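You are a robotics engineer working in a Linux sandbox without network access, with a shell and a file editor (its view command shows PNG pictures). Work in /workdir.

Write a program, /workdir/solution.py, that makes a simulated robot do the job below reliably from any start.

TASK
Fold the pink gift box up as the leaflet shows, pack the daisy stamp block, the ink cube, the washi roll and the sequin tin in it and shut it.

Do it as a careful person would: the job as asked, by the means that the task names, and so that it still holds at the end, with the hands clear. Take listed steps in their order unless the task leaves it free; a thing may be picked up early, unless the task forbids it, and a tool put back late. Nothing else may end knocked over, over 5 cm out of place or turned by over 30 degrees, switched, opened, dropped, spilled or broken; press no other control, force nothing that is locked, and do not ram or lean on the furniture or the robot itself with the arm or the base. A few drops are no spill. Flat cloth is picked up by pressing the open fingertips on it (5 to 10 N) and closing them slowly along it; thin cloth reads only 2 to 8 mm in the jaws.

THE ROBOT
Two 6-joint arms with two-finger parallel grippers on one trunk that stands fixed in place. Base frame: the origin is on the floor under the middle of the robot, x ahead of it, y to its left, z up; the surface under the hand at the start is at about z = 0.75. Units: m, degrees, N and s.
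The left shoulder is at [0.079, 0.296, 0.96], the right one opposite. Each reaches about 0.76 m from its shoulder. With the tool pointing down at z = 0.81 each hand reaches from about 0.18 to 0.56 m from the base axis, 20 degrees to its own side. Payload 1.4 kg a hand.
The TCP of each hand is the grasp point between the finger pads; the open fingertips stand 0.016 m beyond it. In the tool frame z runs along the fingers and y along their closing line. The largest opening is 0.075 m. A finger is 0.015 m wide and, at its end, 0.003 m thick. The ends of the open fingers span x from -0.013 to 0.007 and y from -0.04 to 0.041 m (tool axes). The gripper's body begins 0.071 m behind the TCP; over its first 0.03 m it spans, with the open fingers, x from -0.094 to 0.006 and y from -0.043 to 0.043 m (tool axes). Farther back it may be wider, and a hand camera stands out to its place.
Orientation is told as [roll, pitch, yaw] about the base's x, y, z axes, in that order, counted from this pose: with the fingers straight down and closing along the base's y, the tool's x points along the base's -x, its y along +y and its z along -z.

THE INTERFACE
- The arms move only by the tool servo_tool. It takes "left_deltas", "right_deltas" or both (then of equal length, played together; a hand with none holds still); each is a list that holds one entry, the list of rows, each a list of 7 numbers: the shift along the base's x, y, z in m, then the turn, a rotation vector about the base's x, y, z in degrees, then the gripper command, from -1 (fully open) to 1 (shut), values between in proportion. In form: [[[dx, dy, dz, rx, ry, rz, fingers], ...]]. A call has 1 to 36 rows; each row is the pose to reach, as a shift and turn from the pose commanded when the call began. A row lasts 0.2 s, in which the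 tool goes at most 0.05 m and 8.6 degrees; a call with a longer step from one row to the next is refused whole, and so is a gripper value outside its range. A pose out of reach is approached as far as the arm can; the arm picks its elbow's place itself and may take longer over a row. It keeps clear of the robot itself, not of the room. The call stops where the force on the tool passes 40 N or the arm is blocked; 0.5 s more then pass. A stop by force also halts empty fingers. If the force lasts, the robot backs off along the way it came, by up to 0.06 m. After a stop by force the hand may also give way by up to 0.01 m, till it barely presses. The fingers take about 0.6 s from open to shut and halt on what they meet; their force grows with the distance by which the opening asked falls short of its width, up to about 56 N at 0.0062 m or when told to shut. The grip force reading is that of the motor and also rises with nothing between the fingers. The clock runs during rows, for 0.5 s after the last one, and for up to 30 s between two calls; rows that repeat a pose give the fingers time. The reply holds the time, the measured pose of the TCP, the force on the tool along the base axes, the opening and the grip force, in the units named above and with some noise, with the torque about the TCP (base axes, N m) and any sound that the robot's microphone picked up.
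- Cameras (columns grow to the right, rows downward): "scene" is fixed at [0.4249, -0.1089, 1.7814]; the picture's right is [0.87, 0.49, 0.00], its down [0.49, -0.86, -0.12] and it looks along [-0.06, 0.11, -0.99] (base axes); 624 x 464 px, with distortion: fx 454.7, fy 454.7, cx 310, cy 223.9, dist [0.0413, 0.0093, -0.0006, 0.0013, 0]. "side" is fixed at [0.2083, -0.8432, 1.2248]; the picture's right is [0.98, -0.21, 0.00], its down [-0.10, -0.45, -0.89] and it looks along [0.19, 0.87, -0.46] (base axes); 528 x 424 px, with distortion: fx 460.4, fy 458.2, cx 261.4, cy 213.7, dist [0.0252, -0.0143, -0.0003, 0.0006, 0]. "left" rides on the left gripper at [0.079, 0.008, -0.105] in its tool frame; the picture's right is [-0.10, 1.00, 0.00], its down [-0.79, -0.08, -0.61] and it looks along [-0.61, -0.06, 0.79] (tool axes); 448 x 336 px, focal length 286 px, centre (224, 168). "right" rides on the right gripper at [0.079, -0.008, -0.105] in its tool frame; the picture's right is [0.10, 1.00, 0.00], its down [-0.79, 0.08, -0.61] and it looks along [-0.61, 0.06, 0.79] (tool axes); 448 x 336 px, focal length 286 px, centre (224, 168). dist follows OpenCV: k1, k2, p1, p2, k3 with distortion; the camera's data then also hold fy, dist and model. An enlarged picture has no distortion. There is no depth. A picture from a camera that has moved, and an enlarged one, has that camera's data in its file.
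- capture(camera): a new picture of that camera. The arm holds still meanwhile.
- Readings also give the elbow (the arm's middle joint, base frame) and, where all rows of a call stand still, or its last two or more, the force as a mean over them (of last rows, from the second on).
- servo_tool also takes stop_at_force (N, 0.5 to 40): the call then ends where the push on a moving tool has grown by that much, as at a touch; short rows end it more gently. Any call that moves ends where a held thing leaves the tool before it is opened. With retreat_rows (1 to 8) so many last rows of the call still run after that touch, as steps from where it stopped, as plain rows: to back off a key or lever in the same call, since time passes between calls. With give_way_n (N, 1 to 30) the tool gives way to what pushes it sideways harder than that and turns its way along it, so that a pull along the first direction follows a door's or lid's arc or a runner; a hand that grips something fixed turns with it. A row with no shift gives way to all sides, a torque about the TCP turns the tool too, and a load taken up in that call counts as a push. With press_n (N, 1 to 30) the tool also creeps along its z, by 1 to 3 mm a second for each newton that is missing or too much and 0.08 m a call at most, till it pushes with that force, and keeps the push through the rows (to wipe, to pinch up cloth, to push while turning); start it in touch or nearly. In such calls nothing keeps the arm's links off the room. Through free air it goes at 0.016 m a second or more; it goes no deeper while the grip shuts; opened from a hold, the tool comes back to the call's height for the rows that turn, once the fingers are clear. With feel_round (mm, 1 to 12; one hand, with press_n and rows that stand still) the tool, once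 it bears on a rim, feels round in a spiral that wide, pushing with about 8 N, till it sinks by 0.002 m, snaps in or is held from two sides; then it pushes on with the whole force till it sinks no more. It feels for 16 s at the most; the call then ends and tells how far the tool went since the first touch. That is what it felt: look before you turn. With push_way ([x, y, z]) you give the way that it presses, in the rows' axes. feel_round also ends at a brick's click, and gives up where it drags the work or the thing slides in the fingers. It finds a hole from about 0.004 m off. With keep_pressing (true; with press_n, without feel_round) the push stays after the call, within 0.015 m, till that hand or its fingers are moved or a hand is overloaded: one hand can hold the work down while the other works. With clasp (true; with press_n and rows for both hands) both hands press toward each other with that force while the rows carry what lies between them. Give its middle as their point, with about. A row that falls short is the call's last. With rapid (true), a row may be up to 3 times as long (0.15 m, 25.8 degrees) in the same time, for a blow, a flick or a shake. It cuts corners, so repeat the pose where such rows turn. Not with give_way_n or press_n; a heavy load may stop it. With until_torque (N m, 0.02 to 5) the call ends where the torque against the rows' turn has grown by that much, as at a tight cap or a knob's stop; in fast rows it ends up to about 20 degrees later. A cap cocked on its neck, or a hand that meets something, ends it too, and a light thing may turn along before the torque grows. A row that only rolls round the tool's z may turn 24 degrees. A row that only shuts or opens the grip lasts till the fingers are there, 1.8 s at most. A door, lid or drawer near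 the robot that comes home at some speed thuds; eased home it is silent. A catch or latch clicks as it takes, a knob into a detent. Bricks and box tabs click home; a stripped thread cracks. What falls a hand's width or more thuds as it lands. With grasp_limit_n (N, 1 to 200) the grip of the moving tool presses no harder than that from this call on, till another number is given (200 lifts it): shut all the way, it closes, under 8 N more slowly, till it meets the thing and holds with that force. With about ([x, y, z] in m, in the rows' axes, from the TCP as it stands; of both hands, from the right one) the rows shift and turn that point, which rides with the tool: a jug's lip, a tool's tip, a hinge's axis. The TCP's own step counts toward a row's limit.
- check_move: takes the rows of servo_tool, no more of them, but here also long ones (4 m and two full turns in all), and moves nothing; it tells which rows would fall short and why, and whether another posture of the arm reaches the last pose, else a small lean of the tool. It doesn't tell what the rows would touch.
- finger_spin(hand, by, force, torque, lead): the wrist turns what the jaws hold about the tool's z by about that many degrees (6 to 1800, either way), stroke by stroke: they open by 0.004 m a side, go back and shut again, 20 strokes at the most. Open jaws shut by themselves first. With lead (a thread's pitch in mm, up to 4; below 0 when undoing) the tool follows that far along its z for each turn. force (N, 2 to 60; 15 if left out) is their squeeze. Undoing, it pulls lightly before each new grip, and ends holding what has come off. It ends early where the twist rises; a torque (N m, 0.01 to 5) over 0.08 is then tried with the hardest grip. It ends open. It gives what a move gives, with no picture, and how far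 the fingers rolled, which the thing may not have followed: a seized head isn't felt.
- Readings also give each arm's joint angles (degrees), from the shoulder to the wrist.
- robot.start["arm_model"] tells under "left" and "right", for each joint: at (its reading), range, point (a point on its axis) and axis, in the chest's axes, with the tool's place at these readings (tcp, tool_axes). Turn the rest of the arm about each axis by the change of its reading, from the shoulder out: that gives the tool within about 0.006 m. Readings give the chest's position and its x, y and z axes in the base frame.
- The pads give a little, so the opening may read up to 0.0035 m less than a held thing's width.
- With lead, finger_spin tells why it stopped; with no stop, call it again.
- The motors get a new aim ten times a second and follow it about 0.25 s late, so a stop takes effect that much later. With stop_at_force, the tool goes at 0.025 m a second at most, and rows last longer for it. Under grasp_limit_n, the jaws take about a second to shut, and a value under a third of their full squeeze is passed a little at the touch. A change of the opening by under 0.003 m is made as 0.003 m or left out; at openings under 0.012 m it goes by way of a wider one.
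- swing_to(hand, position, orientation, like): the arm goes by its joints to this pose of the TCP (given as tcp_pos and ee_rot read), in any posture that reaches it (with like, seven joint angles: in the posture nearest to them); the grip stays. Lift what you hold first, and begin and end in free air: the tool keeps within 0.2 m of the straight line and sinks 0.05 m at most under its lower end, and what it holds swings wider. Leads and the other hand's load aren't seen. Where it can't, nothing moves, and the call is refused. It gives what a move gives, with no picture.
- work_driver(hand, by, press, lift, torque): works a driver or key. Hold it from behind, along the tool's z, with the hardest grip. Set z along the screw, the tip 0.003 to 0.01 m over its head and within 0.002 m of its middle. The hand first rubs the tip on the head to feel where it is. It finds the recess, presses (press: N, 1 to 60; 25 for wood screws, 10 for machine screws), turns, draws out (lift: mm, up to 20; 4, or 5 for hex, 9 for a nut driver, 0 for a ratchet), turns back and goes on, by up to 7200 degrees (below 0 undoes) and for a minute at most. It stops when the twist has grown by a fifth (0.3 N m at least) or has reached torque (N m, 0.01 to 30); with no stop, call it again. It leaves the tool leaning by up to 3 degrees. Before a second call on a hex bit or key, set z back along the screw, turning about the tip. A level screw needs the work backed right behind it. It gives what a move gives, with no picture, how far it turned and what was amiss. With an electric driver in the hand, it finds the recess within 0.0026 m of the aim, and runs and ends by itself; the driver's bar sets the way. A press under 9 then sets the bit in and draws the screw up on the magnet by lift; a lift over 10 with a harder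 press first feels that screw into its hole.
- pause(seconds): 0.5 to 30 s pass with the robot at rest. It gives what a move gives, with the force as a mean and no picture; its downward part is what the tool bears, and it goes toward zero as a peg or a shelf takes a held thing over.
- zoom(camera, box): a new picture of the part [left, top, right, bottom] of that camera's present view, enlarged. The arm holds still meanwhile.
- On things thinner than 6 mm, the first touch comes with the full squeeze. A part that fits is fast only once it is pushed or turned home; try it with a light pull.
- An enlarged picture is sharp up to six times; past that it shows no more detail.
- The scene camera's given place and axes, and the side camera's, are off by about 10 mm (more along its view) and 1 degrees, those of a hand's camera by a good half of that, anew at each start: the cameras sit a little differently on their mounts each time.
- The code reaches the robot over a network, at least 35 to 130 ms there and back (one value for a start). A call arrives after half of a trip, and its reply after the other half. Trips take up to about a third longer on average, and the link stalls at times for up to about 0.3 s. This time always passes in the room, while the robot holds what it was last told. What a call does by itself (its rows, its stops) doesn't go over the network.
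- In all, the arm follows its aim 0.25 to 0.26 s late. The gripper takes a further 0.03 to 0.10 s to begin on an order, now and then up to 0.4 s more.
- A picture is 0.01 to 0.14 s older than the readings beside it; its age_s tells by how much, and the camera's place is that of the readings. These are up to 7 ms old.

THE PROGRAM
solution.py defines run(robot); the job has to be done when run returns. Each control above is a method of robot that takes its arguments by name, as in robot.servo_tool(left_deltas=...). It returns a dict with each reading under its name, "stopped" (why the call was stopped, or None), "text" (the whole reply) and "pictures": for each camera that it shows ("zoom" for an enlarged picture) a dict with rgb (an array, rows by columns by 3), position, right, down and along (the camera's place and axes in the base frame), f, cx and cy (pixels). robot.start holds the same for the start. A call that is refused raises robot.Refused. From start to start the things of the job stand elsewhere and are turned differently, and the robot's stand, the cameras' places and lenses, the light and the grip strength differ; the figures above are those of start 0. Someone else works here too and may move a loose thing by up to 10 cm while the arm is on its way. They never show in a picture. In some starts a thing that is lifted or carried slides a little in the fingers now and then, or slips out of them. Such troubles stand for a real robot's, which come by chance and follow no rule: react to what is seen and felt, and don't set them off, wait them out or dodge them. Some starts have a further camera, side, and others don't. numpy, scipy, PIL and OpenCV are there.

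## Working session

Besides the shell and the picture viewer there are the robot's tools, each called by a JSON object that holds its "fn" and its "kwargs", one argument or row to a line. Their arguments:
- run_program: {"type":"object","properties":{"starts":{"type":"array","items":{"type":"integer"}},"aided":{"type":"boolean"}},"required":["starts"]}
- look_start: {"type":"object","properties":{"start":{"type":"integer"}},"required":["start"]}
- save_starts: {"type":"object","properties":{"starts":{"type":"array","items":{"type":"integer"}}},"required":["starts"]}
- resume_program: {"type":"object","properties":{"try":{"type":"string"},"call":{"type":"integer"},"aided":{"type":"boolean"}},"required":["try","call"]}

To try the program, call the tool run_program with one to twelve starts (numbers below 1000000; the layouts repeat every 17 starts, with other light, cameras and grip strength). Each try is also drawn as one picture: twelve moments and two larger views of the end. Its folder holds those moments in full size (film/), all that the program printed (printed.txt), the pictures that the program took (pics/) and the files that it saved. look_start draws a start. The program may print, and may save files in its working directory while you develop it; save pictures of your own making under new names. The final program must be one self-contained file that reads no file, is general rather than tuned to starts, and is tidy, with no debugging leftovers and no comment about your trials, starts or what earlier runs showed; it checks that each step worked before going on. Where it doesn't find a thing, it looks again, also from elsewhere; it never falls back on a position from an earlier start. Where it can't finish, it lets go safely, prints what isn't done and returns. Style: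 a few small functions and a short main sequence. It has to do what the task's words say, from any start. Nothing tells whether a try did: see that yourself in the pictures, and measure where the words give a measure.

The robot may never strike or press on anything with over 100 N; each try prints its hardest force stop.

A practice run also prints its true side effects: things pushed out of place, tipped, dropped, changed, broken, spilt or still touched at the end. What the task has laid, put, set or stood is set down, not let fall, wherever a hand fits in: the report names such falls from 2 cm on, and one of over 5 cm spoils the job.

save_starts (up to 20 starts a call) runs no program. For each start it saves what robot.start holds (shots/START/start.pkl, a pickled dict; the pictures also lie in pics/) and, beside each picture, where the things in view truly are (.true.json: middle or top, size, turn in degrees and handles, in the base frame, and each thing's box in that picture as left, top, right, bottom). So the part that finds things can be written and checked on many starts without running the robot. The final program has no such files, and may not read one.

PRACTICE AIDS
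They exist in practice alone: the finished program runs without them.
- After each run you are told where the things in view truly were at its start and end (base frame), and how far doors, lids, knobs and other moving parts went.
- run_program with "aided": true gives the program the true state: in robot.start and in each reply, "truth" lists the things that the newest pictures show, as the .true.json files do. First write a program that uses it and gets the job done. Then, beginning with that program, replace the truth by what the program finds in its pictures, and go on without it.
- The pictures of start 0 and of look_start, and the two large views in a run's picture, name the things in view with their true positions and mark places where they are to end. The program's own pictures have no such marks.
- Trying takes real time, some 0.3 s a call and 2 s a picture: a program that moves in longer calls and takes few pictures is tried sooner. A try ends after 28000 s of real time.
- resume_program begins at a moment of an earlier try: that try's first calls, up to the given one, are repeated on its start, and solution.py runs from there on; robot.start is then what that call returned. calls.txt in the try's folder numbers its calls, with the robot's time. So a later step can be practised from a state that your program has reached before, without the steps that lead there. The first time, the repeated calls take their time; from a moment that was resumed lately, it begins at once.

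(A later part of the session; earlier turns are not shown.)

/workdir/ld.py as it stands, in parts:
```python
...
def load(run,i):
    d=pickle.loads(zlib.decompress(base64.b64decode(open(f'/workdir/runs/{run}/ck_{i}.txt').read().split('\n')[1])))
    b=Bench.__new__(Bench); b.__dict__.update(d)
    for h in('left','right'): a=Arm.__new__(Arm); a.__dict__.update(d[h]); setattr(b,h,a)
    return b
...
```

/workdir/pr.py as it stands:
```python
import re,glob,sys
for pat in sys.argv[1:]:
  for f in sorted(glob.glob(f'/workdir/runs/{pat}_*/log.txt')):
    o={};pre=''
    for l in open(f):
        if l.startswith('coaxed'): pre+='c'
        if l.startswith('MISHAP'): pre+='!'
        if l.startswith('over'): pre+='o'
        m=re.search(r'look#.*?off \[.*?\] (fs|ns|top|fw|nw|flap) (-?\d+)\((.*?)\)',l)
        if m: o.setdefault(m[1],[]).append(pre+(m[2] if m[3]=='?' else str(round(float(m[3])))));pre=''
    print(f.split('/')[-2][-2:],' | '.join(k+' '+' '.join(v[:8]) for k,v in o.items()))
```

```bash
cd /workdir && sed -n 1,400p src/e_steps.py
```

```text
# ---------------------------------------------------------------- getting ready

UPRIGHT = 83  # the least angle of a side wall
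HANDY = 380, -150, 0  # x, y and yaw of the box where both hands reach it and its lid well


def reaching(heading, out=25):
    """The hand leans out along a heading and closes across it."""
    return turn(Z, heading) @ turn(Y, -out) @ DOWN


def viewpoint(arm, target, out=10, sideways=0, spin=0, height=100):
    """A pose of the hand from which its camera looks at a point."""
    for more in *range(0, 50, 5), *range(-5, -40, -5):
        R = turn(Z, arm.heading(target)) @ turn(Y, -out - more) @ turn(X, sideways) @ turn(Z, spin) @ DOWN
        camera, sight = R @ (82, 0, -122) + height * Z, R @ (-0.5, 0, 0.87)
        at = target - camera + sight * camera[2] / sight[2] + height * Z
        if at[0] > 230 and arm.reaches(pose(at, R)):
            return at, R


def peer(bench, arm, target, height=100):
    """A view of a point from the hand's camera."""
    found = viewpoint(arm, target, height=height)
    if found:
        arm.travel(np.eye(4), *found, 75, height=height)
    return bench.hand_view(arm)


def inspect(bench, arm, name, target, height=100):
    """Let go of the box and measure a crease from a hand and then, with the arms clear, from above."""
    bench.let_go()
    view = peer(bench, arm, apply(bench.place, target), height)
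    arm.park()
    bench.look(name, view)


def look_afresh(bench, name):
    """Find the box again: where it was, failing that anywhere on the table."""
    height = bench.card()[:, 2].max() + 70
    try:
        inspect(bench, bench.right, name, bench.middle(name or "base"), height)
    except Stuck:
        bench.let_go()
        bench.place = bench.search(bench.scene_view(), 32)
        inspect(bench, bench.left, name, 0 * Z, height)


def until(bench, done, attempt, complaint, tries=3, crease=None):
    """Repeat an attempt till its result is seen; after a mishap let go and look afresh."""
    for _ in range(tries):
        if done():
            return
        try:
            attempt()
        except Stuck:
            log('MISHAP', complaint, '|', traceback.format_exc().splitlines()[-1][17:], re.findall(r', in (\w+)', traceback.format_exc())[2:])  #dev
            look_afresh(bench, crease)
    if not done():
        raise Stuck(complaint)


def true_up(bench, arm, targets):
    leans = [(10, 0, 0), (15, -20, 50), (20, 0, 90), (5, 25, 40), (-10, 0, 0), (15, 20, -50), (20, 0, -90), (5, -25, -40)]

    def attempt():
        poses = [viewpoint(arm, apply(bench.place, y * Y), *angles) for y, angles in zip(targets * 4, leans)]
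        calibrate(bench, arm, filter(None, poses))

    until(bench, lambda: arm.errors.any(), attempt, f"the {arm.name} hand could not be trued up")


def survey(bench):
    """Find the blank and the free part of the table: from above, failing that with each hand's help."""
    bench.let_go()
    for arm in None, bench.right, bench.left:
        bench.place = bench.search(peer(bench, arm, 450 * X, 200) if arm else bench.scene_view())
        bench.let_go()
        with suppress(Stuck):
            find_blank(bench)
            return find_room(bench)
    raise Stuck("the flat box or the board was not found")


def prepare(bench):
    survey(bench)
    true_box(bench)  #dev
    true_up(bench, bench.right, (-130, 60, 90))
    true_up(bench, bench.left, (100, 130))


def hold(bench, arm, at, R, gap, force=27):
    """Press the card to the table with the fingertips, leaning out further where the reach is short."""
    axis = turn(Z, arm.heading(bench.place[:3, 3])) @ Y @ bench.place[:3, :3]
    R = arm.first_reachable(bench.place, [(*at, -8), (*at, 60)], (turn(axis, -out) @ R for out in range(0, 40, 4)))
    arm.travel(bench.place, (*at, 10), R, gap)
    arm.touch()
    arm.press(force)
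    show(bench, arm, 'hold')  #dev


def drag(bench, arm, goal):
    """Slide the flat blank by its centre of weight; that cannot turn it."""
    hold(bench, arm, (0, -60), reaching(arm.heading(goal[:3, 3]) - yaw_of(bench.place), 0), 4, 16)
    first, way = arm.aim()[:3, 3], apply(inv(bench.place), goal[:3, 3])
    arm.go(push=4.5 * way / norm(way) - 16 * Z)
    for t in [*np.linspace(0, 1, int(norm(way) / 10) + 2)[1:], 1, 1, 1, 1, 1]:
        if (first + way - arm.at()) @ way > 3 * norm(way):
            arm.follow(first + way * t, least=(-10, -10, -16), most=(10, 10, -16))
    show(bench, arm, 'dragged %s' % (arm.push @ arm.frame[:3, :3]).round())  #dev
    arm.plan(push=0 * Z).plan(first + way + 20 * Z).go(first + way + 80 * Z, gap=75)
    bench.place = goal
    bench.look(None, bench.hand_view(arm))


def carry(bench, arm, goal):
    """Slide the box by its far wall."""
    at = np.array([96.5, -20, 25])
    R = arm.first_reachable(bench.place, [at, at + 55 * Z], (tilted(-out, 90) for out in range(0, 30, 5)))
    arm.travel(bench.place, at, R, 70, height=bench.card()[:, 2].max() + 30)
    arm.settle(2)
    arm.go(gap=3, grip=0, squeeze=20)
    arm.frame = goal
    arm.go(at, R, grip=0, pace=8, squeeze=20)
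    arm.plan(gap=45).plan(at + 35 * Z).go(at + 55 * Z, gap=75)
    bench.place = goal
    bench.look(None, bench.hand_view(arm))


def move_box(bench, x, y, yaw, support=60, room=()):
    """Bring the box as near to a handy place as the table's edge, the leaflet and the board allow.

    `support` is how much table its middle needs toward the robot; `room` lists points that the fingers need.
    """
    flat, R = bench.angles["far side"] + bench.angles["near side"] < UPRIGHT, turn(Z, yaw)
    card = on_rim(panel_poses(np.eye(4), bench.angles))
    outline = np.vstack([card, *room])
    x += bench.right.offset((x - 100, y, 30))[0]
    x = max(min(x, bench.far - (outline @ R[0]).max()), bench.edge + support)
    for aside in range(0, 100, 5):
        goal = pose((x, y - aside, 0), R)
        swept = [apply(advance(bench.place, between(bench.place, goal) * t), card) for t in (0.4, 0.7)]
        if cdist(np.vstack([*swept, apply(goal, outline)])[:, :2], bench.board).min() > (20 if flat else 14):
            break
    log('goal', round(x), round(y - aside), round(yaw))  #dev

    def there():
        off, clear = between(bench.place, goal), apply(bench.place, outline)[:, 0].max() < bench.far + 8
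        roughly = flat or bench.angles["back"] > 15
        return clear and (norm(off[:3]) < 30 if roughly else norm(off[:3]) < 10 and abs(off[5]) < 3)

    def slide():
        bench.left.park()
        (drag if flat else carry)(bench, bench.right, goal)

    until(bench, there, slide, "the box could not be slid into reach", 5)


# ---------------------------------------------------------------- folding with one hand

HEELS = 0, 0, -2, 4, 2  # how far the fingertips are set on their heels, try by try


def tilted(degrees, spin, heel=0):
    """The hand closes across a crease and is rolled about it."""
    return turn(Y, degrees) @ turn(Z, spin) @ turn(Y, heel) @ DOWN


def stand(arm, crease, foot, along, R, finger, sidestep):
    """Stand one fingertip on the card beside a crease, the other one beyond the panel's edge."""
    arm.travel(crease, (foot - sidestep, along, 10), R, 75, finger, height=70)
    arm.go((foot, along, 10), pace=6)
    arm.settle()
    arm.touch()
    return arm.at()[0]


def step_off(bench, name, foot, along, R):
    """Let go, and measure the panel from both its sides."""
    arm, views = bench.right, []
    arm.gap = arm.opening()
    arm.plan(push=-8 * Z).go(gap=75, push=-5 * Z, pace=6)
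    arm.plan(push=0 * Z).plan((foot - 5, along, 62), R)
    for places in range(-15, 30, 10), range(100, 30, -10):
        x = next((x for x in places if arm.reaches(arm.frame @ pose((x, along, 75), R))), 30)
        arm.go((x, along, 75), pace=20)
        views.append(bench.hand_view(arm))
    bench.look(name, *views)


def prise(bench, name, length, along, spin, heel):
    """Plan to clamp a flat panel between its edge and a fingertip on its parent, and to lift it a little."""
    arm, inner = bench.right, -np.sign(spin)
    foot = stand(arm, bench.crease(name), min(70 - length, 29.5), along, tilted(-2.8, spin, heel), inner, 0)
    arm.finger = 0.3 * inner
    arm.plan(push=-22 * Z).plan(grip=foot + length - 16, rows=7)
    arm.finger = inner
    arm.plan(R=tilted(4, spin, heel), gap=foot + length, grip=foot + length - 8, rows=6)
    return foot


def coax(bench, name, length, along, spin, heel):
    """Hold a flat panel up till it stays just off the table, so that more of its edge can be gripped."""
    arm, foot = bench.right, prise(bench, name, length, along, spin, heel)
    arm.go(R=tilted(length / 6 - 2.8, spin, heel), grip=arm.gap - 8, squeeze=17)
    bench.robot.pause(seconds=20)
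    show(bench, arm, 'coaxed')  #dev
    arm.go(R=tilted(0, spin, heel), grip=arm.gap - 8, rows=6, squeeze=17)
    step_off(bench, name, foot, along, tilted(0, spin))


def stroke(bench, name, length, along, spin, heel, roll, squeeze=16):
    """Roll the hand round a fingertip on a panel's parent, while the other finger takes the panel's edge along.

    Bearing down and rolling are one move, since a halt under load can be taken for a blocked arm.
    """
    def span(tilt):
        rise = min(length * sin(angle) + foot * sin(tilt), 0.98 * length)
        return foot * cos(tilt) + np.sqrt(length ** 2 - rise ** 2)

    arm, angle = bench.right, max(0, bench.angles[name])
    if angle < 10:
        foot = prise(bench, name, length, along, spin, heel)
    else:
        foot, heel = min(70 - length * cos(angle) - HALF_CARD * sin(angle), 0.75 * length), 0
        foot = stand(arm, bench.crease(name), foot, along, tilted(2, spin), -np.sign(spin), 20)
        arm.plan(push=-22 * Z).plan().plan(gap=span(0), rows=3)
    for tilt in 4 + (roll - 4) * np.linspace(0.1, 1, 14) ** 1.5:
        arm.plan(R=tilted(tilt, spin, heel), gap=span(tilt), grip=span(tilt) - 8)
    arm.play(squeeze)
    show(bench, arm, 'roll')  #dev
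    if angle > 35:
        bench.robot.pause(seconds=8)
    step_off(bench, name, foot, along, tilted(0, spin))


def lay_over(bench, name, length, along, spin, over):
    """Stand one finger clear of a raised panel, lay the panel over with the other and let the crease set."""
    def across(degrees):
        x = foot * (1 + 0.63 * cos(degrees)) + np.interp(degrees, (125, 150), (1.5, 4))
        z = foot * 0.63 * sin(degrees) - HALF_CARD * (1 + cos(degrees))
        return dict(R=tilted(np.degrees(np.arctan2(z, x)), spin), gap=min(75, np.hypot(x, z)))

    arm, angle, upright = bench.right, bench.angles[name], tilted(6, spin)
    foot = stand(arm, bench.crease(name), min(57, 70 - length * cos(angle)), along, upright, -np.sign(spin), 15)
    arm.plan(push=-26 * Z).plan()
    for degrees in np.linspace(angle - 5, over, 14):
        arm.plan(**across(degrees))
    arm.play(squeeze=20)
    show(bench, arm, 'over %d' % over)  #dev
    bench.robot.pause(seconds=15)
    step_off(bench, name, foot - 5, along, upright)


def fold_up(bench, name, grasp, least, over, place, roll=40):
    """Work a panel up till it stays at the least angle; card springs back, so it is bent further than that."""
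    tries, laid = enumerate(cycle(HEELS)), 0

    def attempt():
        nonlocal laid
        again, heel = next(tries)
        move_box(bench, *place)
        if again % 2 and bench.angles[name] < 4:
            coax(bench, name, *grasp, heel)
        if bench.angles[name] > grasp[0] + 8:
            lay_over(bench, name, *grasp, over + 3 * min(laid, 2))
            laid += 1
        else:
            stroke(bench, name, *grasp, heel, roll)

    until(bench, lambda: bench.angles[name] > least - 0.4 * laid, attempt, f"the {name} would not stand up", 14, name)


def fold_sides(bench):
    first_place = 400, min(-170, bench.place[1, 3]), yaw_of(bench.place), 100, [(160, -30, 0)]
    second_place = 390, -215, -11, 105, [(-20, 225, 0)]
    fold_up(bench, "far side", (48, 30, -90), UPRIGHT, 155, first_place, roll=54)
    fold_up(bench, "near side", (48, -30, 90), UPRIGHT, 155, second_place)
    inspect(bench, bench.right, "far side", 70 * X)
    fold_up(bench, "far side", (48, 30, -90), UPRIGHT - 3, 155, second_place)


def fold_lid_flaps(bench):
    fold_up(bench, "far wing", (39.7, 225, 90), 89, 161, (*HANDY, 75, [(150, -225, 0)]))
    fold_up(bench, "near wing", (39.7, -225, -90), 89, 161, (*HANDY, 100))
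    fold_up(bench, "flap", (39, 15, -90), 63, 120, (*HANDY, 100))


# ---------------------------------------------------------------- folding with both hands

def sweep_ear(bench, arm, sx, sy):
    """Sweep an ear round with one finger and pinch it toward its side wall, which the other finger backs."""
    def gap_for(tip, clearance):
        return min(75, abs((tip - (96.5 * sx, 69.3 * sy, 48) + clearance * inward) @ R[:, 1]))

    out, inward, reach, over = sy * Y, -sx * X, 42, 145
    hinge = np.array([96.5 * sx, 89.3 * sy, 16])
    start = hinge + reach * out - 30 * inward
    R = arm.first_reachable(bench.place, [start - 12 * inward + 50 * Z, hinge + reach * (0.3 * inward - 0.8 * out)],
                            (turn(Y, -lean) @ turn(Z, spin * sy) @ turn(Y, 21) @ DOWN
                             for lean in sorted(range(-12, 40, 4), key=abs) for spin in range(90, 60, -5)))
    slant = max(0, -R[:, 2] @ inward)
    start, hinge = start - 40 * slant * inward, hinge - 12 * slant * Z
    arm.travel(bench.place, start - 60 * R[:, 2], R, 12, sx * sy, height=85)
    arm.go(start)
    arm.settle(2)
    show(bench, arm, 'ear %s' % rotvec(R @ DOWN).round())  #dev
    for angle in np.linspace(0, over, 11):
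        tip = hinge + reach * (cos(angle - 2) * out + sin(angle - 2) * inward)
        arm.plan(tip, gap=gap_for(tip, 22), push=1.5 * (cos(min(angle, 90)) * inward - sin(angle) * out), pace=8)
    arm.play(); show(bench, arm, 'unbacked')  #dev
    arm.go(gap=gap_for(tip, 3), pace=8)
    show(bench, arm, 'swept')  #dev
    bench.robot.pause(seconds=10)
    tip += 42 * inward
    arm.go(tip, gap=gap_for(tip, 3), push=0 * Z, pace=5)
    show(bench, arm, 'eased')  #dev
    arm.plan(tip - 5 * inward, gap=75).go(tip - 5 * inward - 65 * R[:, 2])
    show(bench, arm, 'left')  #dev


def fold_ear(bench, name):
    """The hand at that end folds an ear in while the other one holds the blank down."""
    sx, sy = (1 if word in name else -1 for word in ("far", "front"))
    arm, holder = (bench.left, bench.right)[::sy]

    def attempt():
        move_box(bench, 384 - 6 * sy, -215, -11, 50, [(145 * sx, 135 * sy, 0), (-20, 225, 0)])
        if not holder.push.any():
            arm.park()
            hold(bench, holder, (15, -118 * sy), turn(X, 20 * sy) @ turn(Z, 90 * sy) @ DOWN, 60)
            bench.look(None, bench.hand_view(holder))
        sweep_ear(bench, arm, sx, sy)
        bench.angles[name] = 86
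        bench.look(name, peer(bench, arm, apply(bench.place, (100 * sx + 20, 130 * sy, 0)), 90))

    until(bench, lambda: bench.angles[name] > 72, attempt, f"the {name} would not stay in", 4)


def fold_ears(bench):
    for end in "back", "front":
        fold_ear(bench, f"near {end} ear")
        fold_ear(bench, f"far {end} ear")
        bench.let_go()
    if bench.angles["far side"] < UPRIGHT - 5:
        bench.angles["far side"] = UPRIGHT
        carry(bench, bench.right, bench.place)  # the pinch sets the wall upright again


def toward(degrees):
    return cos(degrees) * Y + sin(degrees) * Z


def lean(degrees, out=22):
    """The hand closes along the box and leans toward its front."""
    return turn(X, -degrees) @ turn(Y, -out) @ DOWN


FRONT_HINGE = np.array([-20, 86.5, HALF_CARD])


def raise_front(arm, first):
    """Slip a finger under the inner wall and raise the front wall by it."""
    def under(front):
        lever = np.interp(front, (27, 63), (30, 27))
        return FRONT_HINGE + 48.2 * toward(front) + lever * toward(front + 35) + 4 * toward(front - 55)

    start, before = under(first) if first > 10 else FRONT_HINGE + (0, 78, 6), 0 * Z
    arm.travel(arm.other.frame, start + 31 * Y, lean(41), 0, -1)
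    arm.settle()
    arm.go(start, pace=6)
    show(None, arm, 'under')  #dev
    for front in np.arange(90, first - 5, -9)[::-1]:
        push, gap = 2.5 * toward(front + 100), np.interp(front, (45, 90), (0, 50))
        arm.follow(under(front), lean(min(50, 41 + front / 3)), gap, push - before, (-1.5, -6, -16), (1.5, 1, 5))
        before = push
        if front % 45 == 0: show(None, arm, front)  #dev


def raise_front_again(arm, first):
    """Push a front wall upright that has sprung back with its inner wall already folded over."""
    def outside(front):
        return FRONT_HINGE + 36 * toward(front) + 2 * toward(front - 90)

    arm.travel(arm.other.frame, outside(first) + 45 * Y, lean(52), 38, 1)
    arm.settle()
    for front in np.linspace(first, 90, 6):
        arm.plan(outside(front), pace=6)
    arm.go(push=-3 * Y)
    show(None, arm, 'again')  #dev
    arm.finger = -1


def roll_over(arm, first):
    """Roll the inner wall over the ears, while the other finger comes up behind the front wall."""
    before = -2.5 * Y
    for over in range(first, 214, 8):
        at = FRONT_HINGE + 48.2 * Z + 6.6 * toward(min(over, 185)) + 28 * toward(over) + 3 * toward(over - 90)
```

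```bash
cd /workdir && sed -n 400,722p src/e_steps.py
```

```text
        at = FRONT_HINGE + 48.2 * Z + 6.6 * toward(min(over, 185)) + 28 * toward(over) + 3 * toward(over - 90)
        tilt = np.interp(over, (115, 150, 185, 213), (50, 45, 33, 18))
        gap = (89 + np.interp(over, (115, 150, 185), (15, 6, 0)) - at[1]) / cos(tilt)
        push = -3.5 * Y - np.interp(over, (115, 180, 200, 213), (2, 5, 8, 7)) * Z
        inward = -3 if over < 190 else -6  # too hard a push wedges the front wall between the sides
        arm.follow(at, lean(tilt), gap, push - before, (-1.5, inward, -12), (1.5, -2.5, -2))
        before = push
        if globals().get('ABORT') and over == ABORT[0]: ABORT.pop(0); raise Stuck('test')  #dev
        if over in (149, 181, 213): show(None, arm, (over, (arm.push @ arm.frame[:3, :3]).round().astype(int).tolist()))  #dev


def click_tabs(arm):
    """Pinch the double wall at its foot, then wipe it down till the tabs click into their slots."""
    R = arm.first_reachable(arm.frame, [(-20, 75, 35)], (lean(0, out) for out in range(22, 45, 4)))
    arm.finger, arm.q, arm.clicked = 1, arm.joints(), False
    arm.go((-20, 88, 24), R, 30, -3 * Z, rows=8)
    show(None, arm, 'upright')  #dev
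    for force in (10, 16, 21):
        if arm.at()[2] > 12:
            arm.go((-20, 88, arm.at()[2] - 12), push=-force * Z, pace=4)
            show(None, arm, 'low')  #dev
    if arm.at()[2] > 35:
        raise Stuck("the inner wall is caught on the ears")
    for grip in (8.5, 7.5, 9.5) * 2:
        arm.go((-20, 88, arm.at()[2]), gap=10, push=-3 * Z, grip=4, rows=10, squeeze=35)
        show(None, arm, 'squeezed')  #dev
        if arm.opening() < 6:
            raise Stuck("the double wall is not between the fingers")
        arm.plan(gap=16, grip=16, rows=3).go((-20, 88, 30), push=4 * Z, pace=5)
        if arm.at()[2] < 25:
            arm.go(push=7 * Z)
        arm.go(gap=10, push=0 * Z, grip=grip, rows=5)
        show(None, arm, 'gripped')  #dev
        for force in (8, 13, 18, 22):
            if not arm.clicked and arm.at()[2] > 15:
                arm.go((-20, 88, 32 - force), push=-force * Z, grip=grip, rows=3)
                show(None, arm, 'drawn')  #dev
        arm.plan((-20, 88, arm.at()[2]), push=0 * Z, grip=grip).go(gap=20, rows=3)
        if arm.clicked:
            break
        arm.go((-20, 88, 12), pace=4)
    arm.finger = 0
    arm.plan((-20, 83, 20), gap=75).go((-20, 83, 75))


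def lift_inner_wall(bench):
    def attempt():
        stroke(bench, "top", 51.8, -25, 90, next(heels), roll=48, squeeze=9)

    heels, angles = cycle(HEELS), bench.angles
    until(bench, lambda: angles["front"] + angles["top"] > 14, attempt, "the inner wall would not lift", 10, "top")


def fold_front(bench):
    def attempt():
        lift_inner_wall(bench)
        hold(bench, bench.right, (-20, -40), turn(X, 22) @ DOWN, 4)
        sprung = bench.angles["front"] > 30 and bench.angles["top"] + bench.angles["inner"] > 45
        (raise_front_again if sprung else raise_front)(bench.left, max(0, bench.angles["front"]))
        roll_over(bench.left, 149 if sprung else 133)
        click_tabs(bench.left)
        bench.angles.update(dict.fromkeys(("near side", "far side", "near front ear", "far front ear"), 89))
        inspect(bench, bench.left, "front", 50 * Y)

    until(bench, lambda: bench.angles["front"] > 80, attempt, "the front wall did not lock", 4, "front")
    bench.angles.update(top=82, inner=97)


def on_lid(back, lid, along, under=0):
    """A point of the lid, so far along from its hinge and under its middle plane."""
    out = 180 - back - lid
    return HALF_CARD * Z - 86.5 * Y + 48.2 * toward(180 - back) + along * toward(out) + under * toward(out - 90)


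def raise_back(bench):
    """Lift the lid by its flap, so that the back wall's crease takes a set."""
    arm = bench.right

    def grip(back, depth=20):
        flap = bench.angles["flap"]
        return on_lid(back, 0, 162.8 + depth * cos(flap), depth * sin(flap)), lean(flap + 0.72 * back - 78)

    def attempt():
        first = bench.angles["back"]
        arm.travel(bench.place, *grip(first, 70), 34)
        hold(bench, bench.left, (0, 30), lean(22), 4)
        arm.go(*grip(first))
        arm.settle(2)
        arm.go(gap=3, grip=0, rows=4, squeeze=20)
        for back in np.linspace(first, 84, 9):
            arm.plan(*grip(back), push=1.2 * toward(90 - back), grip=0)
        arm.go(grip=0, rows=45, squeeze=20)
        show(bench, arm, 'up')  #dev
        for back in (75, 65, 55, 46):
            arm.plan(*grip(back), push=0 * Z, grip=0)
        arm.play(squeeze=20)
        arm.plan(gap=30).plan(*grip(46, 60)).go(grip(46, 60)[0] + 60 * Z)
        bench.angles["back"] = 35
        inspect(bench, bench.left, "back", 0 * Z)

    move_box(bench, *HANDY)
    until(bench, lambda: bench.angles["back"] > 22, attempt, "the back wall would not come up", 3, "back")


# ---------------------------------------------------------------- packing

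GENTLY = dict(grip=0, squeeze=14)
SPOTS = dict(zip(THINGS, ((-38, -38), (42, -34), (-38, 20), (42, 20))))
FLOOR = GRID[:41, :36] - GRID[20, 17]


def cargo(bench):
    """The places on the box's floor that something covers."""
    bench.let_go()
    view = bench.look()
    pink = from_above(view, view.pink, 20, apply(bench.place, FLOOR))
    return FLOOR[cv2.medianBlur(np.uint8(pink < np.median(pink) / 2), 3) > 0][:, :2]


def free_spot(wish, covered):
    """A place near the one wished for that keeps clear of the cargo, and of the walls where the flaps go in."""
    spots = np.mgrid[-50:51:2, -44:33:2].reshape(2, -1).T
    room = cdist(spots / (1.4, 1), covered / (1.4, 1)).min(1, initial=32)
    return spots[np.argmax(4 * room - norm(spots - wish, axis=1))]


def locate(bench, name):
    """Look for a thing from above, then from the hand. Returns its pose and what stands in the fingers' way."""
    def views():
        bench.let_go()
        yield bench.scene_view()
        for target in np.linspace((*bench.board.mean(0), 0), bench.place[:3, 3], 3):
            yield peer(bench, bench.left, target, 170)

    for view in views():
        things = {other: find_thing(bench, view, other) for other in THINGS}
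        thing, card = things.pop(name), bench.card()
        if thing is not None:
            ring = [(23 * cos(angle), 23 * sin(angle), HEIGHT) for angle in range(0, 360, 20)]
            others = [apply(T, ring) for T in things.values() if T is not None]
            return thing, np.vstack([card[card[:, 2] > 15], *others])
        log('NOTE not seen', name)  #dev
    raise Stuck(f"the {name} was not found")


def grasp(arm, name, thing, obstacles):
    """The place and turn of the hand round a thing: handy for the arm, the fingers clear of the obstacles."""
    def awkwardness(way):
        x, y, _ = apply(inv(pose(at, reaching(*way))), obstacles).T
        clearance = np.hypot(np.maximum(0, abs(x + 3) - 10), abs(y) - THINGS[name][0] / 2 - 14).min()
        return abs(way[0] - arm.heading(at) + 10) + 3 * way[1] - 12 * min(clearance, 12)

    at = thing[:3, 3] + 2 * Z
    headings = yaw_of(thing) + np.arange(-270, 180, 90 if name in SQUARE else 10)
    ways = sorted(((heading, out) for heading in headings for out in (25, 35)), key=awkwardness)
    return at, arm.first_reachable(np.eye(4), [at, at + 60 * Z], (reaching(*way) for way in ways))


def pick(bench, name):
    """Take a thing in the left hand, looking again on the way."""
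    arm, width = bench.left, THINGS[name][0]
    thing, obstacles = locate(bench, name)
    at, R = grasp(arm, name, thing, obstacles)
    arm.travel(np.eye(4), at + 58 * Z - 10 * R[:, 2], R, 75)
    thing = find_thing(bench, bench.hand_view(arm), name)
    log(name, at, thing is not None and thing[:3, 3], [(apply(bench.to_mine, world(t['centre'])), t['tilt']) for t in bench.robot.truth if t['name'] == name])  #dev
    if thing is None or norm(thing[:3, 3] - at) > 25:
        raise Stuck(f"the {name} has been moved")
    at, R = grasp(arm, name, thing, obstacles)
    arm.plan(at + 45 * Z, R, min(75, width + 28)).go(at, pace=8)
    if arm.at()[2] > at[2] + 10:
        raise Stuck(f"a finger came down on the {name}")
    arm.go(gap=width, rows=3, **GENTLY)
    show(bench, arm, 'took')  #dev
    if abs(arm.opening() - width) > 8:
        raise Stuck(f"the {name} is not held well")


def put(bench, spot):
    """Carry what is held low over the table and the front wall, and set it down in the box."""
    arm = bench.left
    R = arm.first_reachable(bench.place, [(*spot, 7), (*spot, 76)],
                            (reaching(heading, out) for out in (25, 31, 37) for heading in (-90, -75, -60)))
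    arm.frame = bench.place
    x, y, _ = arm.aim()[:3, 3]
    approach = [(x, y, 45), (spot[0], 190, 45), (spot[0], 150, 76)] if y > 190 else [(x, y, 76)]
    for k, at in enumerate([*approach, (*spot, 76), (*spot, 16)]):
        try:
            arm.go(at, R if k else None, pace=18, **GENTLY)
        except Stuck:
            arm.touch(**GENTLY)
            raise
        show(None, arm, 'way%d' % k)  #dev
        if arm.opening() < 15:
            raise Stuck("the thing has slipped out")
    arm.go((*spot, 5), push=-Z, pace=4, **GENTLY)
    show(None, arm, 'down')  #dev
    arm.plan(gap=arm.opening() + 12, push=0 * Z, rows=3).go((*spot, 80))


def pack(bench, name):
    """Go on till a thing has been set down in the box and is seen there."""
    def added():
        return (len(cargo(bench)) - len(before)) * CELL ** 2 > 400

    before = cargo(bench)
    log('cargo', len(before) * 16, before.min(0, initial=99), before.max(0, initial=-99))  #dev
    for _ in range(6):
        try:  #dev
            move_box(bench, *HANDY); pick(bench, name); put(bench, free_spot(SPOTS[name], before))  #dev
            if added(): return  #dev
        except Stuck as e: log('NOTE', e)  #dev
        continue  #dev
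        with suppress(Stuck):
            move_box(bench, *HANDY)
            pick(bench, name)
            put(bench, free_spot(SPOTS[name], before))
            if added():
                return
    if not added():
        raise Stuck(f"the {name} is not in the box")


def pack_things(bench):
    for name in THINGS:
        pack(bench, name)


# ---------------------------------------------------------------- shutting

def hooked(tilt):
    """One finger leans on the front wall's inner edge, its tip in the box: place, turn, opening."""
    return np.array([0, 78.4, 51.2]) - 10 * toward(90 - tilt), lean(tilt), (14 + 10 * sin(tilt)) / cos(tilt)


def behind_lid(back, lid):
    """Where the fingers push the lid. They slide down it as it goes over, which keeps the box from tipping."""
    return on_lid(back, lid, np.interp(back + lid, (34, 90, 120), (150, 126, 100)), -2)


def lower_lid(arm, lid, force):
    arm.follow(behind_lid(90, lid), lean(lid / 3 - 55), least=(0, -1, -force), most=(0, 4, 0))
    if lid in (12, 30, 60, 70, 76, 84): show(None, arm, lid)  #dev
    if arm.at()[2] - arm.aim()[2, 3] > 12:
        raise Stuck("the lid is caught")


def swing_lid_over(bench):
    """The left hand holds the front wall down while the right one pushes the lid up and over."""
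    left, right, first, lid = bench.left, bench.right, bench.angles["back"], max(0, bench.angles["lid"])
    left.travel(bench.place, (0, 82, 62), lean(60), 42, -1)
    left.settle()
    left.touch()
    left.go(push=-20 * Z - 4 * Y)  # inward too, or the box tips over its front edge
    show(bench, left, 'hold')  #dev
    if left.at()[2] < 44:
        raise Stuck("the finger has slipped off the front wall")
    right.travel(bench.place, on_lid(first, lid, 190 - lid, -20 - lid / 2), lean(lid / 3 - 55), 0, 1, height=230)
    right.plan(on_lid(first, lid, 150 - lid, -8))
    for back in np.linspace(first, 90, 7):
        right.plan(behind_lid(back, lid), push=toward(90 - back - lid))
    right.go(push=1.6 * Y - 0.6 * Z)
    for angle in np.arange(60, lid, -6)[::-1]:
        lower_lid(right, angle, 7)


def tuck_flap(left, right):
    """Guide the flap in behind the front wall, with a finger as a shoehorn."""
    left.go(push=0 * Z)
    left.go(*hooked(50), pace=5)
    show(None, left, 'horn')  #dev
    for lid in (64, 67, 70):
        lower_lid(right, lid, 1)
    for tilt in (42, 34, 26, 20):
        left.go(*hooked(tilt), pace=6)
    show(None, left, 'levered')  #dev
    for lid, tilt in ((73, 22), (76, 25), (79, 28), (82, 31), (84, 34)):
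        left.go(*hooked(tilt))
        lower_lid(right, lid, 5)
    left.plan(gap=40).go(hooked(34)[0] + 70 * toward(56), pace=6)


def shut_lid(bench):
    left, right = bench.left, bench.right

    def down():
        return bench.angles["back"] + bench.angles["lid"]

    def attempt():
        if down() < 70:
            move_box(bench, *HANDY)
        if down() < 160:
            swing_lid_over(bench)
            tuck_flap(left, right)
        else:
            right.travel(bench.place, on_lid(90, down() - 90, 100, -15), lean(-27), 0, 1)
        right.go(on_lid(90, 91, 100, -4), push=-4 * Z, pace=4)
        show(bench, right, 'pressed')  #dev
        bench.robot.pause(seconds=15)
        inspect(bench, left, "lid", 90 * Y)

    inspect(bench, left, "back", 0 * Z)
    until(bench, lambda: down() > 176, attempt, "the lid does not stay shut", 3, "lid")


# ---------------------------------------------------------------- the job

STEPS = {"finding the box": prepare, "folding the sides": fold_sides, "folding the ears": fold_ears,
         "locking the front wall": fold_front, "folding the lid's flaps": fold_lid_flaps,
         "raising the back wall": raise_back, "packing": pack_things, "shutting the lid": shut_lid}


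def run(robot):
    bench, undone = Bench(robot), list(STEPS)
    try:
        while undone:
            STEPS[undone[0]](bench)
            undone.pop(0)
        print("The box is folded, packed and shut.")
    except (Stuck, robot.Refused) as trouble:
        print(f"Stopped: {trouble}. Not done: {', '.join(undone)}.")
    finally:
        bench.let_go()
```

```bash
cd /workdir && diff <(sed -n '/^def prise/,/^def lay_over/p' src_v7/e_steps.py) <(sed -n '/^def prise/,/^def lay_over/p' src/e_steps.py); python3 pr.py 112 111; grep -n -B1 -A3 'top ' runs/121_start66/log.txt | cut -c1-200 | head -40
```

```text
2c2
<     """Clamp a flat panel between its edge and a fingertip on its parent, and lift it a little."""
---
>     """Plan to clamp a flat panel between its edge and a fingertip on its parent, and to lift it a little."""
6,10c6,8
<     arm.press(22)
<     arm.go(grip=foot + length - 16, rows=4, squeeze=15)
<     arm.q, arm.gap, arm.finger = arm.joints(), arm.opening(), inner
<     show(bench, arm, 'clamp %d' % heel)  #dev
<     arm.go(R=tilted(4, spin, heel), grip=arm.gap - 8, rows=6, squeeze=17)
---
>     arm.plan(push=-22 * Z).plan(grip=foot + length - 16, rows=7)
>     arm.finger = inner
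>     arm.plan(R=tilted(4, spin, heel), gap=foot + length, grip=foot + length - 8, rows=6)
25c23,26
<     """Roll the hand round a fingertip on a panel's parent, while the other finger takes the panel's edge along."""
---
>     """Roll the hand round a fingertip on a panel's parent, while the other finger takes the panel's edge along.
> 
>     Bearing down and rolling are one move, since a halt under load can be taken for a blocked arm.
>     """
36,38c37
<         arm.press(22)
<         arm.go(gap=span(0))
<     show(bench, arm, 'begun')  #dev
---
>         arm.plan(push=-22 * Z).plan().plan(gap=span(0), rows=3)
44 fs 29 69 o85 85 | ns 26 41 73 o83 o83 o85 | top 16 | fw 31 62 o94 | nw !0 !0 !0 34 !34 !34 !34 !34
51 fs 27 55 82 o86 85 | ns 22 37 74 o86 | top 2 18 | fw 4 30 36 77 o94 | nw 31 62 o92 | flap 31 61 o72
55 fs 31 69 o85 | ns !0 c1 24 40 !40 73 o82 o82
56 fs 27 59 o83 83 | ns 27 48 74 o87 | top 18 | fw 30 57 o93 | nw 34 65 o95 | flap 32 66
57 fs 25 38 82 o85 85 | ns 25 50 75 o86
58 fs 28 65 o84 84 | ns 24 38 74 o83 | top 19 | fw 30 54 o93 | nw 31 58 o94 | flap 31 64
59 fs 26 37 79 o87 87 | ns 25 47 74 o86 | top 0 18 | fw 33 40 76 o94 | nw 31 63 o93 | flap 32 63
60 fs 27 47 81 o86 86 | ns 24 46 74 o86 | top 19 | fw 30 61 o94 | nw 33 64 o94 | flap 32 72
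61 fs 32 81 o87 o89 90 | ns 27 49 74
63 fs 24 46 81 o84 84 | ns 26 45 75 o86
64 fs 30 70 !74 o86 86 | ns 24 36 73 o85 | top 18 | fw 8 10 30 47 75 o93 | nw 32 66 o94 | flap 33 69
71 fs 25 44 81 o86 86 | ns 27 49 74 o86 | top 0 19 | fw 4 27 32 37 62 o91 | nw 34 75 o95 | flap 30 63 o69
44 fs 28 71 o86 o87 87 | ns 26 46 75 o88 | top 8 | fw !0 !0 !0 !0 !0 !0 !0 c1
46 fs 26 38 81 o84 o85 84 | ns 26 47 74 o86 | top 16 | fw 31 51 o91 | nw 32 65 o93 | flap 32 64
47 fs 31 64 o85 85 | ns 26 43 74 o87 | top 0 18 | fw 32 58 o92 | nw 33 67 o93 | flap 32 60 o73
48 fs 31 66 o84 83 | ns 27 51 74 o87 o87 | top !24 | fw 32 61 o93 | nw 32 63 o92 | flap 33 71
49 fs 31 71 o85 85 | ns 24 40 74 o86 | top 17 | fw 32 44 74 o92 | nw 32 65 o95 | flap 31 60 o70
50 fs 28 68 o83 o84 84 | ns 25 38 74 o86 | top 18 | fw 30 54 o94 | nw 32 60 o92 | flap 34 66
51 fs 28 41 83 o86 86 | ns 21 34 61 o83 o84 o85 | top 17 | fw 2 c5 30 36 75 o92 | nw 6 37 76 o93 | flap 33 67
52 fs 21 34 70 o83 o83 o83 !83 o84 | ns 25 40 74 o86 | top 8 22 | fw 31 45 77 o93 | nw 22 51 o94 | flap 30 57 o70
53 fs 25 38 82 o86 86 | ns 22 32 61 o83 o84 o85 | top 16 | fw 5 32 39 73 o94 | nw 0 c1 30 66 o95 | flap 31 66
54 fs 17 31 68 o84 o84 84 | ns 26 38 74 o85 | top 16 | fw 0 c2 30 58 o94 | nw 32 66 o94 | flap 32 72
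55 fs 30 71 o86 86 | ns 25 !40 74 !78 o84 !85 | top 18 | fw 19 58 o93 | nw 33 75 o93 | flap 33 67
62 fs 29 62 o82 o83 o83 o84 o84 84 | ns 25 38 73 o86 | top 19 | fw 30 45 76 o94 | nw 20 53 o91 | flap 32 60 o67
74-roll r [ 16 -27   5] e [-2 -2  2] F [ 0  0 26] Ty-0.3 o52/0 box [1 2 1 0 0] 
75:  look#20 [ 374. -216.] -10.6 sc 193 off [1 0 1 0 0] top -0(0.2) #cam 
76-roll r [ 17 -26   3] e [ 1 -3  2] F [ 1 -2 29] Ty-0.4 o54/0 box [1 1 1 0 0] ffe:88
77:  look#21 [ 374. -215.] -10.6 sc 193 off [1 0 1 0 0] top -1(0.2) #cam 
78-roll r [ 18 -27   4] e [ 0 -2  1] F [ 1 -1 28] Ty-0.3 o53/0 box [0 1 1 0 0] 
79:  look#22 [ 374. -214.] -10.7 sc 187 off [0 0 1 0 0] top -0(0.3) #cam 
80-roll r [ 15 -25   5] e [-1 -2  3] F [ 0  0 26] Ty-0.3 o52/0 box [1 3 1 0 0] 
81:  look#23 [ 373. -210.] -10.9 sc 191 off [0 0 1 0 0] top 0(0.2) #cam 
82-roll r [ 16 -26   5] e [-1 -2  2] F [ 0 -1 28] Ty-0.3 o52/0 box [1 4 1 0 0] 
83:  look#24 [ 374. -207.] -10.9 sc 185 off [0 0 1 0 0] top -1(0.2) #cam 
84-roll r [ 16 -25   5] e [-3 -1  3] F [ 0  0 27] Ty-0.3 o54/0 box [1 1 1 0 0] top:1
85:  look#25 [ 375. -207.] -11.0 sc 189 off [1 1 1 0 0] top 1(1.1) #cam 
86-TEXT ['stopped in row 33 (right hand): the held thing left the tool; the commanded pose is now the measured one']
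87-TEXT ['stopped in row 1 (right hand): the held thing left the tool; the commanded pose is now the measured one']
88-roll r [  7 -26   5] e [-11  -1   3] F [-7  0 20] Ty0.1 o53/0 box [1 0 1 0 0] ffe:85 top:17
89:  look#26 [ 373. -215.] -10.9 sc 172 off [0 0 1 0 0] top 18(17.2) #cam 
90-hold r [-26 -38   8] e [-5  2  1] F [ 0  0 31] Ty-0.1 o4/0 box [0 0 0 0 0] 
91-under l [-18 176   5] e [ 2 12 -2] F [-4  7  5] Ty-0.0 o0/11 box [0 0 0 0 0] inner:1
92-0 l [-16 167  15] e [4 5 0] F [-1  4  1] Ty-0.0 o0/11 box [0 0 0 0 0] front:1 inner:7 top:30
--
105-drawn l [-17  88  31] e [ 3  0 17] F [-4  3 28] Ty-0.3 o9/26 box [ 0 -1  0  0  0] inner:100 top:81
106:  look#27 [ 373. -217.] -10.8 sc 158 off [1 1 0 0 0] front 91(?) top 82(?) inner 97(?) #cam 
107-== done 3 fold_front call 426 sim 1001 real 869
108-goal 374 -150 0
109-  look#28 [ 371. -152.] 0.3 sc 110 off [1 1 1 0 0]  #cam 
```

```bash
cd /workdir && for d in runs/121_*; do grep -B1 -E '^WRONG' $d/log.txt | grep look | sed "s/^/${d:14}/" | cut -c1-150; done; grep -E 'sc (1[0-9]|2[0-9]|3[0-9]) ' runs/121_*/log.txt | cut -c1-170; tail -12 runs/121_start72/log.txt | cut -c1-200; grep -h 'cal right' runs/112_start63/log.txt runs/121_start63/log.txt | sed 's/.*cal//' | cut -c1-150
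```

```text
55  look#45 [ 386. -152.] 0.9 sc 54 off [1 8 0 0 0] lid 88(?) back 92(87.5) flap 90(?) #cam 
57  look#45 [ 364. -145.] -0.5 sc 45 off [ 0 -1  0  0  0] lid 96(94.6) back 84(87.7) flap 86(?) #cam 
61  look#4 [ 389. -171.] -3.1 sc 92 off [-2  0  1  0  0] fs 41(31.3) #cam [-0.8  0.9 -0.1 -0.3 -0.2  0.2  3.4 -2.1  2.5  0.6  0.9  0.3]
61  look#6 [ 387. -171.] -3.0 sc 105 off [0 0 1 0 0] fs 91(87.3) #cam 
67  look#47 [ 366. -144.] 1.3 sc 51 off [ 0 -1  0  0  0] lid 96(?) back 83(87.5) flap 90(?) #cam 
68  look#53 [ 365. -137.] 0.9 sc 46 off [-1  3  0  0  0] lid 91(94.8) back 89(87.5) flap 86(?) #cam 
69  look#57 [ 365. -147.] 1.4 sc 77 off [0 1 0 0 0] lid 91(94.4) back 88(87.9) flap 80(?) #cam 
70  look#22 [ 369. -218.] -11.2 sc 114 off [ 0 -1  0  0  0] nfe 94(90.2) ns 88(86.3) #cam 
72  look#20 [ 378. -219.] -11.0 sc 121 off [ 1  0  0 -1  0] nfe 95(90.8) ns 86(?) #cam 
72  look#48 [ 381. -145.] 2.8 sc 42 off [3 0 0 0 0] lid 95(93.0) back 84(87.4) flap 90(?) #cam 
runs/121_start44/log.txt:  look#5 [ 380. -169.] -2.8 sc 25 off [0 0 1 0 0] fs 69(69.6) #cam 
runs/121_start44/log.txt:  look#8 [ 411. -165.] -1.7 sc 26 off [1 0 1 0 0] fs 88(86.4) #cam 
runs/121_start44/log.txt:  look#17 [ 384. -211.] -11.0 sc 13 off [ 0 -1  1  0  0]  #cam [-0.2  1.8 -0.9 -1.4 -0.1  0.1]
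runs/121_start61/log.txt:  look#5 [ 387. -171.] -3.0 sc 25 off [0 0 1 0 0] fs 82(81.6) #cam 
runs/121_start61/log.txt:  look#13 [ 391. -212.] -11.1 sc 32 off [-1  0  1  1  0]  #cam 
runs/121_start70/log.txt:  look#16 [ 384. -214.] -12.0 sc 23 off [-1 -2  1  0  0]  #cam 
60 r [ -3  -1 100] e [-3  0 -1] F [1 0 3] Ty0.0 o0/0 box [0 2 0 0 0] back:90 lid:61
horn l [ 1 72 46] e [1 1 1] F [ 0  1 -1] Ty0.0 o31/3 box [ 1 -1  1  0  0] lid:63
70 r [-2  2 91] e [-2 -5  6] F [ -3 -11  14] Ty0.0 o0/0 box [2 1 0 1 0] lid:66
TEXT ['stopped in row 4 (left hand): the held thing left the tool; the commanded pose is now the measured one']
levered l [ 3 83 40] e [ 3  8 -1] F [-2  4  0] Ty0.0 o20/0 box [8 8 0 2 0] flap:102 lid:69
76 r [ 3 13 83] e [3 3 7] F [-2 -2  7] Ty0.0 o0/0 box [7 6 0 3 0] back:88 flap:100 lid:75
84 r [ 3 13 63] e [3 1 1] F [ 1 -1  5] Ty0.0 o0/0 box [7 6 0 3 0] back:87 flap:111 lid:89 ns:90
pressed r [-2 11 52] e [-2 -3  0] F [-1 -2  9] Ty0.1 o0/0 box [6 6 0 3 0] back:89 flap:87 lid:93 nbe:90
  elsewhere? [-86.  146.7   0.    0.    0.   28. ]
  look#48 [ 381. -145.] 2.8 sc 42 off [3 0 0 0 0] lid 95(93.0) back 84(87.4) flap 90(?) #cam 
WRONG back
== done 7 shut_lid call 715 sim 1651 real 1464
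 right [ 0.2 -0.3  1.4  1.7  1.3 -0.8  0.  -0.1  0.1  0.   0.2 -0.1 18.9 14.9 10.1  0.3 -1.4  0.3  0.2  0.  -0.   0.5 -0.1 -0. ]
 right [ 0.1 -0.2  0.8  2.3  1.3 -0.8 -0.  -0.1  0.  -0.2  0.2 -0.1 19.1 14.5  7.9  0.3 -1.6  0.2  0.1 -0.  -0.   0.4  0.  -0. ]
 right [ 0.2 -0.4  1.4  1.8  1.3 -0.8  0.1 -0.1  0.1  0.1  0.2 -0.  19.1 14.8  9.6  0.3 -1.4  0.3  0.2 -0.  -0.   0.5 -0.1 -0. ]
 right [ 0.2 -0.2  1.2  1.9  1.3 -0.8  0.1 -0.   0.1 -0.1  0.1 -0.  19.4 15.   9.8  0.3 -1.5  0.3  0.1 -0.  -0.1  0.4 -0.  -0. ]
```

View /workdir/runs/121_start72/film.png

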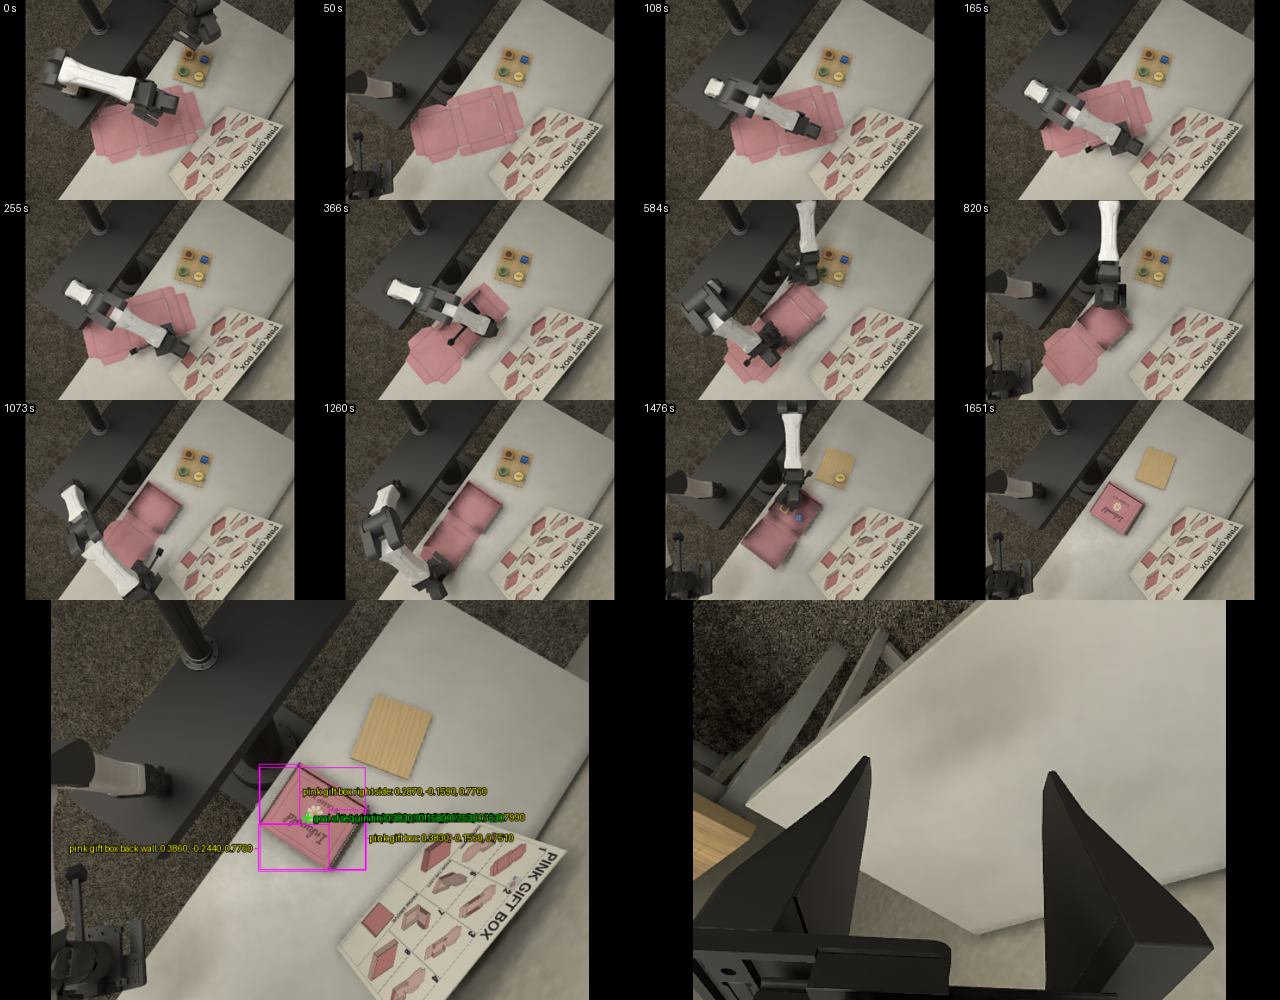

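```bash
cd /workdir && ls runs/121_start72 runs/121_start72/film | head -80 | tr '\n' ' '; python3 - <<'E'
import pickle,cv2,numpy as np
ims=[]
for r,n in (('121_start72',48),('121_start57',45)):
    d=pickle.load(open(f'/workdir/runs/{r}/look_{n:03d}.pkl','rb'))
    row=[cv2.resize(cv2.imdecode(v[0],1)[...,::-1],(640,520)) for v in d['views']]
    ims.append(np.hstack(row))
    for t in d['truth']:
        if 'wing' in t['name'] or 'lid' in t['name'] or 'side' in t['name']: print(r,{k:v for k,v in t.items() if k in('name','centre','angle','value','at')})
cv2.imwrite('/workdir/v1.png',np.vstack(ims))
print(d['truth'][3])
E
```

```text
runs/121_start72: calls.txt ck_1.txt ck_2.txt ck_3.txt ck_4.txt ck_5.txt ck_6.txt ck_7.txt ck_8.txt film film.png log.txt look_001.pkl look_002.pkl look_003.pkl look_004.pkl look_005.pkl look_006.pkl look_007.pkl look_008.pkl look_009.pkl look_010.pkl look_011.pkl look_012.pkl look_013.pkl look_014.pkl look_015.pkl look_016.pkl look_017.pkl look_018.pkl look_019.pkl look_020.pkl look_021.pkl look_022.pkl look_023.pkl look_024.pkl look_025.pkl look_026.pkl look_027.pkl look_028.pkl look_029.pkl look_030.pkl look_031.pkl look_032.pkl look_033.pkl look_034.pkl look_035.pkl look_036.pkl look_037.pkl look_038.pkl look_039.pkl look_040.pkl look_041.pkl look_042.pkl look_043.pkl look_044.pkl look_045.pkl look_046.pkl look_047.pkl look_048.pkl pics printed.txt rows.txt solution.py  runs/121_start72/film: 00_0s.png 01_50s.png 02_108s.png 03_165s.png 04_255s.png 05_366s.png 06_584s.png 07_820s.png 08_1073s.png 09_1260s.png 10_1476s.png 11_1651s.png 121_start72 {'name': 'pink gift box inside'}
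121_start72 {'name': 'pink gift box right lid wing', 'centre': [0.293, -0.163, 0.78]}
121_start72 {'name': 'pink gift box right side', 'centre': [0.287, -0.159, 0.776]}
121_start72 {'name': 'pink gift box lid', 'centre': [0.384, -0.163, 0.799]}
121_start57 {'name': 'pink gift box inside'}
121_start57 {'name': 'pink gift box right lid wing', 'centre': [0.28, -0.159, 0.777]}
121_start57 {'name': 'pink gift box right side', 'centre': [0.274, -0.155, 0.776]}
121_start57 {'name': 'pink gift box lid', 'centre': [0.371, -0.163, 0.796]}
{'name': 'ink cube', 'centre': [0.412, -0.186, 0.763], 'size': [0.034, 0.034, 0.02], 'yaw': 15.0, 'tilt': 0, 'foot_top_z': [0.753, 0.773]}
```

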